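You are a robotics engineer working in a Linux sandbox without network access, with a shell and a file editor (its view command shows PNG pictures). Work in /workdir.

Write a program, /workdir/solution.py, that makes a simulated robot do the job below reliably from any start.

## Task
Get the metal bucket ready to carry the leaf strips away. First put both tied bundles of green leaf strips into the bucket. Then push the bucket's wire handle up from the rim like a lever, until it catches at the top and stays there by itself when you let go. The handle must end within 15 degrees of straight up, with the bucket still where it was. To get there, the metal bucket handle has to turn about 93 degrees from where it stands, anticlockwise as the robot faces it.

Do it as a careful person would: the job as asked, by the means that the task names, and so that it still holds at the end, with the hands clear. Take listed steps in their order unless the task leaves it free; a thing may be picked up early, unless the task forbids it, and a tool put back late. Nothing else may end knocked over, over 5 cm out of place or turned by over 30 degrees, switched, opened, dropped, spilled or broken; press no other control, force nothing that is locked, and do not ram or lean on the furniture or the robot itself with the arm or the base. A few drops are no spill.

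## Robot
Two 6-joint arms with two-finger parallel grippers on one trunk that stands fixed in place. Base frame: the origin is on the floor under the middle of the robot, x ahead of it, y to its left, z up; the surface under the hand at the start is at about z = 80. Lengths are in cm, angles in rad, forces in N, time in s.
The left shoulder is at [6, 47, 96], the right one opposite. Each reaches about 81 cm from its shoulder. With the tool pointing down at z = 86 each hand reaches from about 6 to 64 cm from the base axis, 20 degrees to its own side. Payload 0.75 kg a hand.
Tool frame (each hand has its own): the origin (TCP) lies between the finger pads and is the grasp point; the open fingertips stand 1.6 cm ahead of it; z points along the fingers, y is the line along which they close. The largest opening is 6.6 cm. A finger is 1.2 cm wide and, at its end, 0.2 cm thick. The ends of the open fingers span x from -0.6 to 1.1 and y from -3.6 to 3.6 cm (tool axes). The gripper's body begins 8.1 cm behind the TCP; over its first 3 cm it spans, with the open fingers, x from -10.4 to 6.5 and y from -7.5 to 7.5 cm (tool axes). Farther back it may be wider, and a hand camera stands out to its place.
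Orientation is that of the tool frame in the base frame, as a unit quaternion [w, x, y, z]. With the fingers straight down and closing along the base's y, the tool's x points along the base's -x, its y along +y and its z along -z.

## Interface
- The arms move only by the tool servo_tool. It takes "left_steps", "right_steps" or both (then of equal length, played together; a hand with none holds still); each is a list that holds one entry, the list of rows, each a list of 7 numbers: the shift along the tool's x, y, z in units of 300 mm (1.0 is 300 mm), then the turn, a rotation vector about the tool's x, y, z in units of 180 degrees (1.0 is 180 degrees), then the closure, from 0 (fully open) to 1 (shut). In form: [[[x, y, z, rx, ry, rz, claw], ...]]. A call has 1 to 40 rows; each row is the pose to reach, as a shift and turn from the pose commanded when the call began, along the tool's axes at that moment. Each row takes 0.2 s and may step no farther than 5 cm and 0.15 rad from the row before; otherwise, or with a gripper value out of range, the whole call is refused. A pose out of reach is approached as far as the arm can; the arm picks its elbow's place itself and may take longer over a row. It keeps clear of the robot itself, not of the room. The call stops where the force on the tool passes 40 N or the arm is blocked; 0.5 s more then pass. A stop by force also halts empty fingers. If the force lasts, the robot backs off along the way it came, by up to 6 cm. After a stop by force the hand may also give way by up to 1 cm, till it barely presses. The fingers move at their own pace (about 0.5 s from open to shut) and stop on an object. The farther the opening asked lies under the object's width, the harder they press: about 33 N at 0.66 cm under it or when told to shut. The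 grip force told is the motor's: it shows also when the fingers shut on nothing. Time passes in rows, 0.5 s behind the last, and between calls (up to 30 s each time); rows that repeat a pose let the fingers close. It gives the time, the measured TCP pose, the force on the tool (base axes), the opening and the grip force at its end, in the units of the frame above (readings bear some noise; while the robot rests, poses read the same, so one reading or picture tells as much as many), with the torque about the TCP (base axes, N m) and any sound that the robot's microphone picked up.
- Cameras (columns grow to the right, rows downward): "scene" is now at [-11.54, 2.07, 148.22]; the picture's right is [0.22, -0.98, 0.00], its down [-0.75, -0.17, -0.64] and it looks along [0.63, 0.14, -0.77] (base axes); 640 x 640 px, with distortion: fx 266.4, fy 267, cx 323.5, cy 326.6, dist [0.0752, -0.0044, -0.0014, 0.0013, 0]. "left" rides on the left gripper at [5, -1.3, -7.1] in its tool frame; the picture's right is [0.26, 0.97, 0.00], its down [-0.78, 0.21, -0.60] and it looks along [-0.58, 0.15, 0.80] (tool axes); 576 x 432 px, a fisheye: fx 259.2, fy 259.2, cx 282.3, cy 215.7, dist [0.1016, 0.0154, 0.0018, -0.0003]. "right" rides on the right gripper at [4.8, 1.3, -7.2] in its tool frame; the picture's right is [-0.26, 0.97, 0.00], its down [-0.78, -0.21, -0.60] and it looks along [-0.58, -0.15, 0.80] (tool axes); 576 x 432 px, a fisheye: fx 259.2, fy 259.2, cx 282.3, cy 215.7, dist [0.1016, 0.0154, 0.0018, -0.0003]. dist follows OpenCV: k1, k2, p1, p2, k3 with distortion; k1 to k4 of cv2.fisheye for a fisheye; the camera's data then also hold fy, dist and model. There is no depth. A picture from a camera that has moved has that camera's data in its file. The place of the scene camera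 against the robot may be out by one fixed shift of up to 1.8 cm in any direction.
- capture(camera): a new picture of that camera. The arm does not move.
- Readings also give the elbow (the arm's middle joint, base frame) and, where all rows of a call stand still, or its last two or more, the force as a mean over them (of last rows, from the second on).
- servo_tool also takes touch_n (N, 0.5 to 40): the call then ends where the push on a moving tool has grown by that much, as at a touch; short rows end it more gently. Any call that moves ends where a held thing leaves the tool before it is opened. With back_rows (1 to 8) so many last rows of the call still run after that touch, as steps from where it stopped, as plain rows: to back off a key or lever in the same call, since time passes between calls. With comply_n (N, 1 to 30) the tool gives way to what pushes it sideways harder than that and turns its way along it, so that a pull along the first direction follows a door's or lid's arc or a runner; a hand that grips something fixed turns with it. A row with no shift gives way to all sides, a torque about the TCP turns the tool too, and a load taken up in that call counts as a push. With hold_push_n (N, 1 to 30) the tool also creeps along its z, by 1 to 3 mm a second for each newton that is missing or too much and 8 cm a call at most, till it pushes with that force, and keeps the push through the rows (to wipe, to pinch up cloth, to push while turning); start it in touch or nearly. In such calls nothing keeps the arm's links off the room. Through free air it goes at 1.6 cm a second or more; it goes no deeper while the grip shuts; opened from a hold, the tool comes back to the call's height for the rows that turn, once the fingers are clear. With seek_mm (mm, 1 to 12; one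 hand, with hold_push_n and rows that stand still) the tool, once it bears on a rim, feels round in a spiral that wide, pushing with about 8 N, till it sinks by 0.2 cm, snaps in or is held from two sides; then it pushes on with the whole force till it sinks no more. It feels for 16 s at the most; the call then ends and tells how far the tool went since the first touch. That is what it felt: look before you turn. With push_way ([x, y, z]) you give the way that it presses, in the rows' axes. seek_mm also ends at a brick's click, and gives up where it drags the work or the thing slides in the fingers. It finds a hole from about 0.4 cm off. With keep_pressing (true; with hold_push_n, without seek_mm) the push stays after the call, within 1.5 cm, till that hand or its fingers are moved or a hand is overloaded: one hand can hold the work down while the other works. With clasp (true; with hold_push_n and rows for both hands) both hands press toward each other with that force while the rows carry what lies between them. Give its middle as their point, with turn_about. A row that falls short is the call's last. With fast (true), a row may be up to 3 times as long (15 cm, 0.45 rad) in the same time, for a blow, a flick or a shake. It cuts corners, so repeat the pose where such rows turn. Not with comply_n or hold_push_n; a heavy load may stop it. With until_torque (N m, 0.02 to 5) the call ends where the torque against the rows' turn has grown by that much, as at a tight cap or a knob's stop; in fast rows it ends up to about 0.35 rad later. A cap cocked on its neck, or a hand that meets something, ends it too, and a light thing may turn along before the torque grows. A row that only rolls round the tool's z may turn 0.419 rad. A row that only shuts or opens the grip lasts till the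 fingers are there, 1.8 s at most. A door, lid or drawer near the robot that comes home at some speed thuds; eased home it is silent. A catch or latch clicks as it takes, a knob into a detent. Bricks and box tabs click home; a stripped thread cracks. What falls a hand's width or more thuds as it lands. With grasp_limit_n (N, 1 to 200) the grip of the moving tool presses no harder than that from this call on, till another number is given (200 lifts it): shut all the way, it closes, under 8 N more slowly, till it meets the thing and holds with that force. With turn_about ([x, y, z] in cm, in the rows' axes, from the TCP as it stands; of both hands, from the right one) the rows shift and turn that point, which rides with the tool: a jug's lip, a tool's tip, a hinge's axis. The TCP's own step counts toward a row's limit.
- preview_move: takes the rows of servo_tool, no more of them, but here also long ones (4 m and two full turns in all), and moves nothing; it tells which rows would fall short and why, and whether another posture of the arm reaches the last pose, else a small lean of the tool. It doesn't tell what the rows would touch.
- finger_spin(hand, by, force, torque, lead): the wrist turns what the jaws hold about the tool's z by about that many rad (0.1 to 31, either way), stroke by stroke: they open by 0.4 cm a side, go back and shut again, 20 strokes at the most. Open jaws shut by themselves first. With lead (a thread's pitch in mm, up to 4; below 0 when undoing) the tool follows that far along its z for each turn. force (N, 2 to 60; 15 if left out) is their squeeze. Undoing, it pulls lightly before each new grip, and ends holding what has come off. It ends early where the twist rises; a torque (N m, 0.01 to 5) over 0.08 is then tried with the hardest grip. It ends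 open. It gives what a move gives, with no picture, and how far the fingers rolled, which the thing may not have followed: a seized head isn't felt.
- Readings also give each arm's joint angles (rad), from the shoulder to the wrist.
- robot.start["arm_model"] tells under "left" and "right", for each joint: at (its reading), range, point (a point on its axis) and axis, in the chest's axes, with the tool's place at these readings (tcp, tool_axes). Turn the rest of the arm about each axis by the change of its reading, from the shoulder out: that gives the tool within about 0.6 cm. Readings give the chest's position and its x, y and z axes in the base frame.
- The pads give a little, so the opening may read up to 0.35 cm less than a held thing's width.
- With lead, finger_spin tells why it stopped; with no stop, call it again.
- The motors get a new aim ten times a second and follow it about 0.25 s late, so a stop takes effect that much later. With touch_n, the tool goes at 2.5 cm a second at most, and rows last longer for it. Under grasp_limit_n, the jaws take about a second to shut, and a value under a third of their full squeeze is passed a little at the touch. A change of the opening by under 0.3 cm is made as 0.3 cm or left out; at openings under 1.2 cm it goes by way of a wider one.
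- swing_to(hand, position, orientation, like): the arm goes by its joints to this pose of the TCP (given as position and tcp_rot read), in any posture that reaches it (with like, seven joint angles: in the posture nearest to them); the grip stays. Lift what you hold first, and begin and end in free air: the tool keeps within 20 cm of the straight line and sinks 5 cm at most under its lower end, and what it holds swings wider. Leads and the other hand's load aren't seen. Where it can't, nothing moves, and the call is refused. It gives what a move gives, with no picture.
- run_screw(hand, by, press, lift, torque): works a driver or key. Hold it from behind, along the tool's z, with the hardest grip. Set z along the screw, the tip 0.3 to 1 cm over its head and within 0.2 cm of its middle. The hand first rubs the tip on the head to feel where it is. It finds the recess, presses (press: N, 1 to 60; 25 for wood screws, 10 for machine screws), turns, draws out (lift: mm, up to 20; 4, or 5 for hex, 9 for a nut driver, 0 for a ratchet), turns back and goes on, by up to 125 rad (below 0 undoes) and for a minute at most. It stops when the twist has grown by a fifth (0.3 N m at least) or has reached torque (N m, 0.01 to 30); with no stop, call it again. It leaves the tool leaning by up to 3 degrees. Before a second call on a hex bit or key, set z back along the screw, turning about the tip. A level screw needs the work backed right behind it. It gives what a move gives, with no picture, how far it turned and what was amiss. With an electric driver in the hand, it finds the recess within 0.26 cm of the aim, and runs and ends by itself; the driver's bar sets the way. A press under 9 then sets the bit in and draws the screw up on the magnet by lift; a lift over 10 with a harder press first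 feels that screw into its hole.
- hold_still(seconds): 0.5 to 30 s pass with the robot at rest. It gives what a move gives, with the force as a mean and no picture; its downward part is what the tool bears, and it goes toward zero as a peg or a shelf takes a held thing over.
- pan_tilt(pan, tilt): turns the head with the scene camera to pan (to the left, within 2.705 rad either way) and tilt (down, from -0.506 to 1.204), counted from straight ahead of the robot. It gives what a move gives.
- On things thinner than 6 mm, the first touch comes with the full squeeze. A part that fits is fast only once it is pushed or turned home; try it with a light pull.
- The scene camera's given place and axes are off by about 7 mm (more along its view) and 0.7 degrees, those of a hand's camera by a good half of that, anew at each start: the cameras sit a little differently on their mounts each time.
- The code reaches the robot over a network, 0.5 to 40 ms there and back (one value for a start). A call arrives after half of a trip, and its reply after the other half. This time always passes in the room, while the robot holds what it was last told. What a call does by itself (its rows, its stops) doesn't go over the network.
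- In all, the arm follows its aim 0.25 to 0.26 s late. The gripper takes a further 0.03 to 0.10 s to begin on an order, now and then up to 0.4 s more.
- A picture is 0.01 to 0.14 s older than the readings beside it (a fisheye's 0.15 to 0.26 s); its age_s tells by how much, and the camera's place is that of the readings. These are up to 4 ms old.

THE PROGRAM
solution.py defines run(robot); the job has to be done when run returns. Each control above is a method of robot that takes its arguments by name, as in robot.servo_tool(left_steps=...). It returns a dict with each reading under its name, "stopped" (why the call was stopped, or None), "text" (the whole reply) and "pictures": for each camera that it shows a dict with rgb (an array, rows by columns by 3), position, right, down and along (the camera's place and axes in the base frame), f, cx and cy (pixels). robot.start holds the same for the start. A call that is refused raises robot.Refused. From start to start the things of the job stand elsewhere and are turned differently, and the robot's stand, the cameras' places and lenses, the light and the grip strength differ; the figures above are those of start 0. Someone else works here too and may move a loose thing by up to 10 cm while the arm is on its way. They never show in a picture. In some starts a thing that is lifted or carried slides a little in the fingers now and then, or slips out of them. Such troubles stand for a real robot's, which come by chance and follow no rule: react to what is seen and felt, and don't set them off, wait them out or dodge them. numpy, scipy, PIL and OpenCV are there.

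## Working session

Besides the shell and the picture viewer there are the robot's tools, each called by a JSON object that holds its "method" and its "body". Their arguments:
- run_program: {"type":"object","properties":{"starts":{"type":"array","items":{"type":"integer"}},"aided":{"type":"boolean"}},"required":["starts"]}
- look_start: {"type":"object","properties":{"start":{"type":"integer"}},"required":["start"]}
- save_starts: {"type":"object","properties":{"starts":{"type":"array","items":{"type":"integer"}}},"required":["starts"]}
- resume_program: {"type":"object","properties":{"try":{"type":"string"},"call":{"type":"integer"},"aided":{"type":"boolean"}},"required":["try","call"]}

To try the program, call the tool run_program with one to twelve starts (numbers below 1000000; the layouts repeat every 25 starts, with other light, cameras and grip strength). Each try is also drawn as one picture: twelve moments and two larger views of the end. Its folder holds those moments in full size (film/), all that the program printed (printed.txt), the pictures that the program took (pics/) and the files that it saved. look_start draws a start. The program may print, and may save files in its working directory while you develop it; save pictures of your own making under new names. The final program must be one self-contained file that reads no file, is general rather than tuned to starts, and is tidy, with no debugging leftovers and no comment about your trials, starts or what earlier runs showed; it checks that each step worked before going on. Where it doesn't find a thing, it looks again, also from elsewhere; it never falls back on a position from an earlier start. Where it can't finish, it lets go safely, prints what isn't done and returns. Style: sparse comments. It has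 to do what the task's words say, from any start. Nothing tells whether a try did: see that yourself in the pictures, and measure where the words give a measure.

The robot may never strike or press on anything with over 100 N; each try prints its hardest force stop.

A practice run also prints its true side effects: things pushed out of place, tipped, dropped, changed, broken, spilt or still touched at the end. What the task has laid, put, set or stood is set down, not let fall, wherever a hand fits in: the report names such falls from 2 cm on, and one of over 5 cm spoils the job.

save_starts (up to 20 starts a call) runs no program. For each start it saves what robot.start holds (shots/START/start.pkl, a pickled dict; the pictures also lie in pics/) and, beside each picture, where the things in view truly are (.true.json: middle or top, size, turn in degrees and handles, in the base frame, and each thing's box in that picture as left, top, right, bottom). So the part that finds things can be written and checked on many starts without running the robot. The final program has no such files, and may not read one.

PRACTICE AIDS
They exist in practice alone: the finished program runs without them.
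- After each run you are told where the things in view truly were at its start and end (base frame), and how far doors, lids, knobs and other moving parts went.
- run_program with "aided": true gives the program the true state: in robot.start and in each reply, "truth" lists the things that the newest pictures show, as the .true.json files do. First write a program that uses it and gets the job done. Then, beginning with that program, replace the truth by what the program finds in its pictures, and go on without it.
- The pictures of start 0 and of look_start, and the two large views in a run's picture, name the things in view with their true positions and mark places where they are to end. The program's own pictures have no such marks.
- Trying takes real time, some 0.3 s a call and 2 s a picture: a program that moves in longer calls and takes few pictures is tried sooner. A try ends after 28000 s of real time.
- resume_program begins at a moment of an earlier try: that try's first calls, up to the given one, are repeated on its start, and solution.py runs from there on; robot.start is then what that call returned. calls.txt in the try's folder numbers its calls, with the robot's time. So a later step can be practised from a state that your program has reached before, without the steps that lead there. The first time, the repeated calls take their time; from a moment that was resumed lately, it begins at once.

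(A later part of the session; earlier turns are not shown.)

```bash
cd /workdir && cat src/a_geo.py src/c_find.py
```

```text
"""Lay two leaf bundles in the bucket, then push the bucket's wire handle upright.

Lengths are in cm and angles in rad. A pose is (position, 3x3 axes) in the base frame.
"""
import collections
import itertools

import cv2
import numpy as np
from scipy import ndimage
from scipy.optimize import least_squares
from scipy.spatial.transform import Rotation

DEG = np.pi / 180
UP = np.array([0.0, 0.0, 1.0])

BENCH_Z = 80.0
BUNDLE = np.array([16.0, 3.6, 2.6])
LEAFY = np.array([0.99, 0.92, 0.95])
FLOOR_Z, FOOT_R = BENCH_Z + 0.4, 10.0
RIM_Z, RIM_R, LIP = BENCH_Z + 26.0, 13.8, 0.3
HINGE_Z, HANDLE_R, WIRE = BENCH_Z + 24.0, 14.6, 0.25
HANDLE_REST = 93 * DEG
TRAY_Z, TRAY_FLARE, PLANT_Z = BENCH_Z + 5.0, 3.6, BENCH_Z + 13.0

SHOULDER = {"left": np.array([6.0, 47.0, 96.0]), "right": np.array([6.0, -47.0, 96.0])}
JOINT_SIGN = {"left": np.array([-1, 1, 1, -1, 1, -1]), "right": np.ones(6)}
UPPER_ARM, FOREARM, HAND = np.array([5.955, 0.0, 30.0]), 30.0, 19.97
# Narrower than the joints' ranges: a straight elbow or wrist is singular.
JOINT_LOW = np.array([-2.6, -1.6, 0.42, -2.9, 0.3, -2.95])
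JOINT_HIGH = np.array([2.6, 1.17, 2.85, 2.9, 2.12, 2.95])
FULL_OPEN, TIP, FINGER_TOP, FINGER_SLOPE = 6.6, 1.6, 0.85, 0.21
DECK_X, DECK_Z, MOUNT_R, MOUNT_Z = 18.0, 84.0, 8.0, 102.0

GRIP_FORCE, RELEASE_OPENING = 30, 5.4
END_GRASP, GRASP_RISE, HOVER, PRESS = 6.0, 0.85, 7.0, 2.0
DRAG, TRAIL = 7.0, 0.11
ROLL, ENTRY = 26 * DEG, np.linspace(RIM_Z + 5, FLOOR_Z + 4, 14)
LEANS = np.arange(-10, 11, 5) * DEG


# ---------------------------------------------------------------- geometry

def turn(axis, angle):
    """Rotation matrices about the x, y or z axis (0, 1, 2), for any array of angles."""
    angle = np.asarray(angle, float)
    i, j = (axis + 1) % 3, (axis + 2) % 3
    m = np.zeros(angle.shape + (3, 3))
    m[..., axis, axis] = 1
    m[..., i, i] = m[..., j, j] = np.cos(angle)
    m[..., j, i] = np.sin(angle)
    m[..., i, j] = -m[..., j, i]
    return m


def from_vec(vector):
    return Rotation.from_rotvec(vector).as_matrix()


def to_vec(matrix):
    return Rotation.from_matrix(matrix).as_rotvec()


def norm(v):
    return np.linalg.norm(v, axis=-1)


def dot(a, b):
    return (a * b).sum(-1)


def unit(v):
    return v / norm(v)[..., None]


def heading(angle):
    return turn(2, angle)[..., 0]


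def bearing(v):
    return np.arctan2(v[..., 1], v[..., 0])


def grid(*axes):
    return [a.ravel() for a in np.meshgrid(*axes, indexing="ij")]


def placed(pose, points):
    return pose[0][..., None, :] + points @ np.swapaxes(pose[1], -1, -2)


def joined(outer, inner):
    return outer[0] + dot(outer[1], inner[0][..., None, :]), outer[1] @ inner[1]


def tool_axes(azimuth, pitch, roll=0.0):
    """The fingers point down, then swing up by pitch toward the azimuth."""
    return turn(2, azimuth) @ turn(1, np.pi - pitch) @ turn(2, roll)


def links(side, q):
    q = np.moveaxis(q, -1, 0)
    upper = turn(2, q[0]) @ turn(1, q[1])
    fore = upper @ turn(1, q[2])
    rolled = fore @ turn(2, q[3])
    bent = rolled @ turn(1, q[4])
    tool = bent @ turn(2, q[5])
    wrist = SHOULDER[side] + upper @ UPPER_ARM + FOREARM * fore[..., 2]
    return {"fore": (wrist, fore), "rolled": (wrist, rolled), "bent": (wrist, bent),
            "tool": (wrist + HAND * tool[..., 2], tool)}


def joints(side, p, axes):
    wrist = p - HAND * axes[..., 2] - SHOULDER[side]
    upper, crook = norm(UPPER_ARM), np.arctan2(UPPER_ARM[0], UPPER_ARM[2])
    cos = (norm(wrist) ** 2 - upper ** 2 - FOREARM ** 2) / (2 * upper * FOREARM)
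    bend = np.arccos(np.clip(cos, -1, 0.986))
    lean = (np.arctan2(norm(wrist[..., :2]), wrist[..., 2])
            - np.arctan2(FOREARM * np.sin(bend), upper + FOREARM * cos))
    m = np.swapaxes(turn(2, bearing(wrist)) @ turn(1, lean + bend), -1, -2) @ axes
    return np.stack([bearing(wrist), lean - crook, bend + crook, bearing(m[..., 2]),
                     np.arccos(np.clip(m[..., 2, 2], -1, 1)),
                     np.arctan2(m[..., 2, 1], -m[..., 2, 0])], -1)


def joint_room(q):
    return np.minimum(q - JOINT_LOW, JOINT_HIGH - q).min(-1)


def stretch(q):
    return (1 - q[..., 2]).clip(0)


def box_edges(*spans):
    ticks = [np.linspace(a, b, int((b - a) / step) + 2) for (a, b), step in zip(spans, (2.6, 2.6, 0.9))]
    points = np.array(list(itertools.product(*ticks)))
    return points[sum(np.isin(points[:, i], spans[i]) for i in range(3)) >= 2]


LINK_SHAPES = {
    "fore": box_edges((-1.5, 1.5), (-1.5, 1.5), (-25, -10)),
    "rolled": np.vstack([box_edges((-1.9, 1.9), (-2.7, 2.7), (-5, 1.5)),
                         box_edges((-1.9, 1.9), (-4.8, 1.7), (-10, -5))]),
    "bent": box_edges((-3.6, 3.6), (-2.8, 2.8), (2, 6)),
    "tool": np.vstack([box_edges((-3.2, 2.8), (-7.5, 7.5), (-10.1, -8.1)),
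                       box_edges((-10.4, -6.4), (-2.2, 2.2), (-13.4, -9.4)),
                       box_edges((4.5, 6.5), (-2.3, 2.3), (-8.4, -6.4))]),
}
BUNDLE_SHAPE = box_edges(*[(-s / 2, s / 2) for s in BUNDLE])
NOTHING = np.zeros((0, 3))


def finger_shape(opening):
    back, rim, outer, side = grid(np.linspace(0, 1, 7), [-1, 1], [0, 1], [-1, 1])
    return np.c_[0.25 - 0.4 * back + rim * (0.7 + 2.2 * back),
                 side * (opening / 2 + outer * (0.3 + 2.8 * back)), TIP - 6.8 * back]


def ring(radius, z, count=90):
    return radius * heading(np.linspace(0, 2 * np.pi, count, endpoint=False)) + z * UP


def handle_arc(along):
    """Points of the upright handle, from the hinge's middle; along is 0 at its crown."""
    return HANDLE_R * turn(1, along)[..., 2]


def lying_pose(bundle):
    """The pose of a bundle on the bench, from its x, y and heading."""
    return bundle * [1, 1, 0] + (BENCH_Z + BUNDLE[2] / 2) * UP, turn(2, bundle[..., 2])


def held_pose(hold):
    """A bundle's pose in the tool. A hold is the TCP's x and z in the bundle and the tool's tilt."""
    axes = turn(1, np.pi - hold[..., 2])
    return -hold[..., :1] * axes[..., 0] - hold[..., 1:2] * axes[..., 2], axes


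def grasp_pose(bundle, hold, lean=0.0):
    """A hand that leans to a side also keeps to that side, and higher, as one finger dips."""
    middle, axes = lying_pose(bundle)
    offset, in_tool = held_pose(hold)
    tool = axes @ turn(0, lean) @ np.swapaxes(in_tool, -1, -2)
    sine = np.sin(lean)[..., None]
    return middle - dot(tool, offset[..., None, :]) - 3 * sine * axes[..., 1] + 2.5 * abs(sine) * UP, tool


# ---------------------------------------------------------------- finding things

CELL = 0.5
CELLS = np.stack(np.meshgrid(np.arange(10, 85, CELL), np.arange(-45, 95, CELL), indexing="ij"), -1)


def from_above(view, z):
    """The view's green, grey and light maps and what it shows, on the level z."""
    pixels = view.project(np.dstack([CELLS, np.full(CELLS.shape[:2], z)]))
    return *np.moveaxis(sample(view.maps, pixels), -1, 0), sample(view.shown, pixels)


def find_bucket(view):
    """The bucket's x and y and how much higher than the bench it seems to stand, or None."""
    _, grey, _, shown = from_above(view, RIM_Z)
    x, y = np.mgrid[-36:37, -36:37] * CELL
    r = np.hypot(x, y)
    inner, outer = (r < RIM_R - 0.5) & (r > RIM_R - 5), (r > RIM_R + 0.5) & (r < RIM_R + 4) & (x > -6)
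    score = cv2.filter2D(grey * shown, -1, inner / inner.sum() - outer / outer.sum())
    if score.max() < 0.3:
        return None
    guess = np.r_[CELLS.reshape(-1, 2)[score.argmax()], 0]
    place, share = view.fit(lip_outline, lambda x: (x, np.eye(3)), guess, [2.5, 2, 1], 8, 4)
    view.info = (score.max(), share)  # DEV
    return place if share > 0.6 else None


def find_bundles(view, allowed):
    """x, y and heading of the bundles lying in the allowed cells, the clearest first."""
    green, grey, _, shown = from_above(view, BENCH_Z + 0.7 * BUNDLE[2])
    offsets = np.stack(np.mgrid[-24:25, -24:25] * CELL, -1)
    yaws, scores = np.arange(-90, 90, 7.5) * DEG, []
    for yaw in yaws:
        out = (abs(offsets @ turn(2, yaw)[:2, :2]) - BUNDLE[:2] / 2).max(-1)
        inner, outer = (m / m.sum() for m in (out < -0.2, (out > 1.2) & (out < 3)))
        seen = [cv2.filter2D(shown, -1, m) for m in (inner, outer)]
        scores.append(cv2.filter2D(green * shown, -1, inner) / np.maximum(seen[0], 0.6)
                      - cv2.filter2D((green + grey).clip(0, 1) * shown, -1, outer) / np.maximum(seen[1], 0.3)
                      + 0.1 * (seen[0] - 1))
    score, which = np.max(scores, 0) * allowed, np.argmax(scores, 0)
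    bundles = []
    view.info = []  # DEV
    while score.max() > 0.53:
        cell = np.unravel_index(score.argmax(), score.shape)
        view.info.append(score.max())  # DEV
        bundles.append(np.r_[CELLS[cell], yaws[which[cell]]])
        local = abs((CELLS - CELLS[cell]) @ turn(2, bundles[-1][2])[:2, :2])
        score[(local[..., 0] < 13) & (local[..., 1] < 3.4)] = 0
    return bundles


def find_hold(view, tool, before, green_behind):
    """The hold whose silhouette covers the green best; the bundle may have swung to any tilt."""
    def silhouettes(holds):
        for pixels in view.project(placed(joined(tool, held_pose(holds)), BUNDLE_SHAPE * LEAFY)):
            hull = cv2.convexHull((pixels * 16 / 3).astype(np.int32))
            yield cv2.fillConvexPoly(np.zeros(gain.shape, np.uint8), hull, 1, shift=4) > 0

    gain = (((view.maps[..., 0] - 0.35) * 5).clip(-1, 1) * view.shown)[::3, ::3].copy()
    if green_behind:
        gain = np.minimum(gain, next(silhouettes(before[None])))
    rng, spread = np.random.default_rng(0), np.array([1.2, 0.5, 15 * DEG])
    tries = before + spread * rng.normal(size=(1200, 3))
    tries[300:, 2] += rng.uniform(-90 * DEG, 150 * DEG, 900)
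    for _ in range(6):
        scores = [gain[mask].sum() for mask in silhouettes(tries)]
        tries = breed(tries, scores - 25 * np.log1p(((tries - before) / spread) ** 2).sum(1), rng, 240)
    return tries[0]


def distances(taken, bridge=12):
    """How far each cell lies outside the taken ones, once dents and holes in these are filled."""
    taken[-1] = True
    outside = CELL * ndimage.distance_transform_edt(~taken)
    inside = CELL * ndimage.distance_transform_edt(outside < bridge)
    return (np.maximum(outside, bridge) - inside).astype(np.float32)


def find_trays(view, centre):
    """A map of the distance to the trays, whose lips flare out from the feet that show."""
    green, grey, _, shown = from_above(view, BENCH_Z)
    taken = ((grey - green) * shown > 0.5) & (CELLS[..., 0] > centre[0] - FOOT_R)
    return distances(ndimage.binary_opening(taken, iterations=2)) - TRAY_FLARE


def refine_trays(view, away):
    """The same map, corrected where a hand's camera sees the lips from close by."""
    green, grey, _, shown = from_above(view, TRAY_Z)
    seen = ndimage.binary_erosion(shown > 0.5) & (norm(CELLS - view.eye[:2]) < 14)
    cells_off, nearest = ndimage.distance_transform_edt(~seen, return_indices=True)
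    lips = ndimage.binary_opening((grey - green)[tuple(nearest)] > 0.45, iterations=2) & (away < 3.5)
    return distances(np.where(cells_off * CELL < 3, lips, away <= 0) | (away < -3.5))


def find_handle(view, centre):
    """The handle's angle from upright, toward the right; its wire shows as a light, grey line."""
    def lines(angles, yaws, along):
        pose = centre + HINGE_Z * UP, turn(2, yaws) @ turn(0, angles)
        pixels, ahead = (view.project(placed(pose, handle_arc(along + d))) for d in (0, 0.01))
        side = 3 * unit(ahead - pixels)[..., ::-1] * [-1, 1]
        left, middle, right = (sample(view.maps, pixels + k * side) @ (0.5 * GREY + LIGHT)
                               for k in (-1, 0, 1))
        return (middle - np.maximum(left, right)).clip(0, 0.3).mean(-1)

    angles, yaws = grid(np.arange(-65, 65.1, 0.5) * DEG, np.arange(-20, 20.1, 1) * DEG)
    raised = lines(angles, yaws, np.linspace(-70, 40, 45) * DEG)
    sides, rests = grid([1, -1], HANDLE_REST + np.arange(-3, 5, 0.5) * DEG)
    lying = lines(sides * rests, 0.0, np.linspace(-80, -10, 30) * DEG)
    view.info = [raised.max(), angles[raised.argmax()] / DEG, yaws[raised.argmax()] / DEG]  # DEV
    view.info += [lying[sides > 0].max(), lying[sides < 0].max()]  # DEV
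    if lying.max() > max(0.05, 0.6 * raised.max()):
        return sides[lying.argmax()] * HANDLE_REST
    return angles[raised.argmax()] if raised.max() > 0.085 else None
```

```bash
cd /workdir && cat src/b_vision.py && cat tr.py dz.py t22.py
```

```text
# ---------------------------------------------------------------- pictures

GREEN, GREY, LIGHT = np.eye(3)


def sample(image, pixels):
    flat = pixels.reshape(-1, 2).astype(np.float32)
    padded = np.pad(flat, ((0, -len(flat) % 256), (0, 0))).reshape(-1, 256, 2)
    values = cv2.remap(image, padded, None, cv2.INTER_LINEAR).reshape((-1,) + image.shape[2:])
    return values[:len(flat)].reshape(pixels.shape[:-1] + image.shape[2:])


def breed(tries, scores, rng, count):
    """The best tries, best first, and new ones scattered as these are."""
    elite = tries[np.argsort(-scores)[:count // 8]]
    a, b, c = elite[rng.integers(len(elite), size=(3, count))]
    return np.vstack([elite, a + 0.7 * (b - c)])


class View:
    """A picture with its camera, and maps of how green, grey and light it is beside the bench."""

    def __init__(self, picture, wood=None):
        self.lens = picture
        self.eye = np.array(picture["position"], float)
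        self.axes = Rotation.from_matrix(
            np.array([picture[k] for k in ("right", "down", "along")]).T).as_matrix()
        rgb = cv2.GaussianBlur(np.asarray(picture["rgb"], np.float32), (0, 0), 0.8)
        r, g, b = np.moveaxis(np.log(rgb + 10), -1, 0)
        self.shown = (rgb.max(-1) > 6).astype(np.float32)
        self.wood = self.bench_tint(g - r, b - g) if wood is None else wood
        u, v = g - r - self.wood[0], b - g - self.wood[1]
        self.maps = np.dstack([np.clip(np.minimum(2.4 * u - 1.7 * v, 4.5 * u), 0, 1),
                               np.clip(2.0 * u + 2.7 * v, 0, 1),
                               np.log(rgb.mean(-1) + 40)]).astype(np.float32)

    def bench_tint(self, u, v):
        pixels = self.project(np.stack(grid(range(32, 50), range(-60, 61), BENCH_Z), -1))
        pixels = pixels[sample(self.shown, pixels) > 0.5]
        u, v = sample(u, pixels), sample(v, pixels)
        brown = u < np.percentile(u, 15) + 0.06
        return np.median(u[brown]), np.median(v[brown])

    def project(self, points):
        x, y, z = np.moveaxis((points - self.eye) @ self.axes, -1, 0)
        lens = self.lens
        k = lens.get("dist", np.zeros(5))
        if lens.get("model") == "fisheye":
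            r = np.hypot(x, y) + 1e-9
            t = np.arctan2(r, z)
            scale = t * np.polyval([k[3], k[2], k[1], k[0], 1], t * t) / r
            x, y = x * scale, y * scale
        else:
            z = np.maximum(z, 0.4 * np.hypot(x, y))
            x, y = x / z, y / z
            r = x * x + y * y
            scale = np.polyval([k[4], k[1], k[0], 1], r)
            x, y = (x * scale + 2 * k[2] * x * y + k[3] * (r + 2 * x * x),
                    y * scale + 2 * k[3] * x * y + k[2] * (r + 2 * y * y))
        return np.stack([lens["f"] * x + lens["cx"], lens.get("fy", lens["f"]) * y + lens["cy"]], -1)

    def cover(self, points, margin=2):
        """Leave out what a convex body with these points hides."""
        hull = cv2.convexHull(np.rint(self.project(points)).astype(np.int32))
        cv2.fillConvexPoly(self.shown, hull, 0)
        cv2.polylines(self.shown, [hull], True, 0, 2 * margin)

    def outline_at(self, outline_from, pose):
        """A model's outline as seen from here: points, outward normals in the picture, mixes."""
        points, tangents, outward, mixes = np.moveaxis(
            outline_from((self.eye - pose[0]) @ pose[1]), 1, 0)
        pixels, ahead, beside = (self.project(placed(pose, points + 0.02 * step))
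                                 for step in (0, tangents, outward))
        normals = unit(ahead - pixels)[:, ::-1] * [-1, 1]
        return points, normals * np.sign(dot(normals, beside - pixels))[:, None], mixes

    def contrast(self, pixels, normals, mixes, width):
        falls = []
        for step in (width * normals, 0.4 * width * normals):
            inner, outer = pixels - step, pixels + step
            fall = dot(sample(self.maps, inner) - sample(self.maps, outer), mixes).clip(-0.8, 0.8)
            falls.append(fall * sample(self.shown, inner) * sample(self.shown, outer))
        return np.mean(falls, (0, -1))

    def fit(self, outline_from, pose_of, mean, spread, widest, finest=3):
        """Find a model's parameters near mean, by its outline's contrast from coarse to fine.

        Returns them with the share of the visible outline that lies on an edge.
        """
        mean, spread = np.broadcast_arrays(np.asarray(mean, float), np.asarray(spread, float))
        rng = np.random.default_rng(0)
        best, tries = mean, mean + 1.3 * spread * rng.normal(size=(2000, len(mean)))
        for width in np.geomspace(widest, finest, 8):
            points, normals, mixes = self.outline_at(outline_from, pose_of(best))
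            scores = self.contrast(self.project(placed(pose_of(tries), points)), normals, mixes, width)
            tries = breed(tries, scores - 0.003 * norm((tries - mean) / spread) ** 2, rng, 500)
            best = tries[0]
        for reach in (finest + 2, finest, finest):
            best, share = self.snap(outline_from, pose_of, best, mean, spread, reach)
        return best, share

    def snap(self, outline_from, pose_of, x, mean, spread, reach):
        points, normals, mixes = self.outline_at(outline_from, pose_of(x))
        pixels = self.project(placed(pose_of(x), points))
        offsets = np.arange(-reach - 2, reach + 2.1, 0.5)
        probes = pixels[:, None] + offsets[:, None] * normals[:, None]
        values = dot(sample(self.maps, probes), mixes[:, None])
        shown = sample(self.shown, probes).min(1) > 0.99
        fall = sum(values[:, k:k - 8] - np.roll(values, k, 1)[:, 8:] for k in range(3)) / 3
        offsets = offsets[4:-4]
        nearest = offsets[(fall * (1 - 0.4 * (offsets / reach) ** 2)).argmax(1)]
        found = shown & (fall.max(1) > 0.15) & (abs(nearest) < reach)
        if found.sum() < 10:
            return x, 0.0
        targets = (pixels + nearest[:, None] * normals)[found]
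        points, normals = points[found], normals[found]

        def misses(y):
            return dot(self.project(placed(pose_of(y), points)) - targets, normals)

        def residuals(y):
            miss = misses(y)
            return np.r_[miss / np.sqrt(1 + abs(miss) / (0.2 * reach)) / 3, (y - mean) / spread]

        x = least_squares(residuals, x, x_scale=spread, max_nfev=15).x
        self.debug = (points, normals, targets, pose_of(x))  # DEV
        return x, (abs(misses(x)) < 0.6 * reach).sum() / shown.sum()


# An outline holds, for each of its points: the point, the tangent, the outward direction
# and the mix of maps that falls in that direction.

def edge(points, tangents, outward, mix):
    return np.stack(np.broadcast_arrays(points, tangents, outward, mix), 1)


def straight(a, b, count, outward, mix):
    return edge(a + (b - a) * np.linspace(0.1, 0.9, count)[:, None], unit(b - a), outward, mix)


def finger_outline(opening):
    corners = np.array([[1.42, 1.5, -3], [0.79, 0.27, 0], [0.79, 0, 0], [-0.15, 0, 0], [-1.26, 0.3, -3]])
    sides = [(0, 15, [1, 0, 0]), (2, 8, [0, 0, 1]), (3, 15, [-1, 0, 0])]
    fingers = [(corners + [0, opening / 2, TIP]) * [1, sign, 1] for sign in (1, -1)]
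    return np.vstack([straight(c[i], c[i + 1], count, outward, GREY - LIGHT)
                      for c in fingers for i, count, outward in sides])


def bundle_outline(eye):
    half, parts = np.diag(BUNDLE / 2), []
    for k, a, b in itertools.product(range(3), (1, -1), (1, -1)):
        faces = np.array([a * half[k - 1], b * half[k - 2]])
        if np.prod(dot(eye - faces, faces)) < 0:
            middle = faces.sum(0)
            parts.append(straight(middle - half[k], middle + half[k], int(BUNDLE[k] + 5),
                                  middle, GREEN))
    return np.vstack(parts)


def lip_outline(eye):
    """The near lip is bright against the inside, the far lip grey against the room."""
    radial = ring(1, 0)
    near = (radial @ eye > RIM_R)[:, None]
    return edge((RIM_R - LIP * near) * radial + RIM_Z * UP, np.cross(UP, radial), radial,
                np.where(near, -LIGHT, GREY))


def wire_outline(eye, angle):
    along, axes = np.linspace(-70, 70, 41) * DEG, turn(0, angle)
    points = placed((HINGE_Z * UP, axes), handle_arc(along))
    tangents = unit(handle_arc(along + np.pi / 2)) @ axes.T
    side = unit(np.cross(points - eye, tangents))
    return np.vstack([edge(points + WIRE * s, tangents, s, 0.5 * (GREY + LIGHT))
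                      for s in (side, -side)])
import sys,re,glob
for d in sorted(glob.glob('runs/'+sys.argv[1]+'*'),key=lambda s:int(s.split('start')[1])):
    print('==',d);seen=set()
    for l in open(d+'/trace.txt'):
        l=l.rstrip()
        if '  T: ' in l:
            a,b=l.split('  T: ');new=[t for t in b.split() if t not in seen];keep=re.search(sys.argv[2],a) if len(sys.argv)>2 else True
            if keep: seen|=set(new)
            l=a+' | '+' '.join(new).replace('.0,',',')
        else: keep=re.search(sys.argv[2],l) if len(sys.argv)>2 else not l.startswith('  .') and ' travel' not in l
        if keep: print(l[:210])
exec(open('solution.py').read()+open('dev.py').read())
for d in sorted(glob.glob('runs/'+sys.argv[1]+'*')):
    L=pickle.load(open(d+'/log.pkl','rb'));s=d[5:];T=open(d+'/trace.txt').read().split('\n')
    for i,o in enumerate(L):
        if 'view' in o and o['view'][0]=='touch':
            p=np.array(L[i-1]['left_position']);t=min(named(o,'bundle'),key=lambda t:norm(t['centre']-p))
            nxt=next(k for k in L[i+2:] if 'truth' in k and named(k,'bucket'));K=np.array(named(nxt,'bucket')[0]['centre'])-named(L[0],'bucket')[0]['centre']
            s+=' | e%s i%d f%.1f sunk%.1f K%.1f Fz%.0f'%(eval([l for l in T if l.startswith('%d touch'%i)][0].split()[2])[2],t['tilt'],t['foot_top_z'][0],p[2]-L[i+1]['left_position'][2],norm(K),L[i+1]['left_force'][2])
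    print(s)
exec(open('solution.py').read()+open('dev.py').read())
class Fake:
    def __init__(s,n): s.start=shot(n)
    def capture(s,camera): return s.start
for n in (17,3,6,12,4,14):
    r=Fake(n);room=Room(r);room.survey();room.centre=np.r_[named(r.start,'bucket')[0]['centre'][:2],0];arm=Arm(r,room,'left');L=Loader(arm)
    print(n,room.centre)
    for a,t in ((6,20),(6,30),(6,40),(6,60),(5,35),(3,30),(0,15)):
        t0=time.time();path,c=L.way_in(np.array([a,1.0,t*DEG]));p,ax=arm.pose_at(path[13:]);o=(p-room.centre)@heading(L.outward(room.centre))
        print(f'  a{a} t{t} c{c:.1f} gap,out,pitch,drop,footgap,last {fmt(L.info.round(1))} z{p[1,2]:.1f}-{p[-1,2]:.1f} out{fmt(o[[0,1,2,-1]].round(1))} pitch{fmt((np.arccos(-ax[[0,1,2,-1],2,2])/DEG).round())} {time.time()-t0:.1f}s')
```

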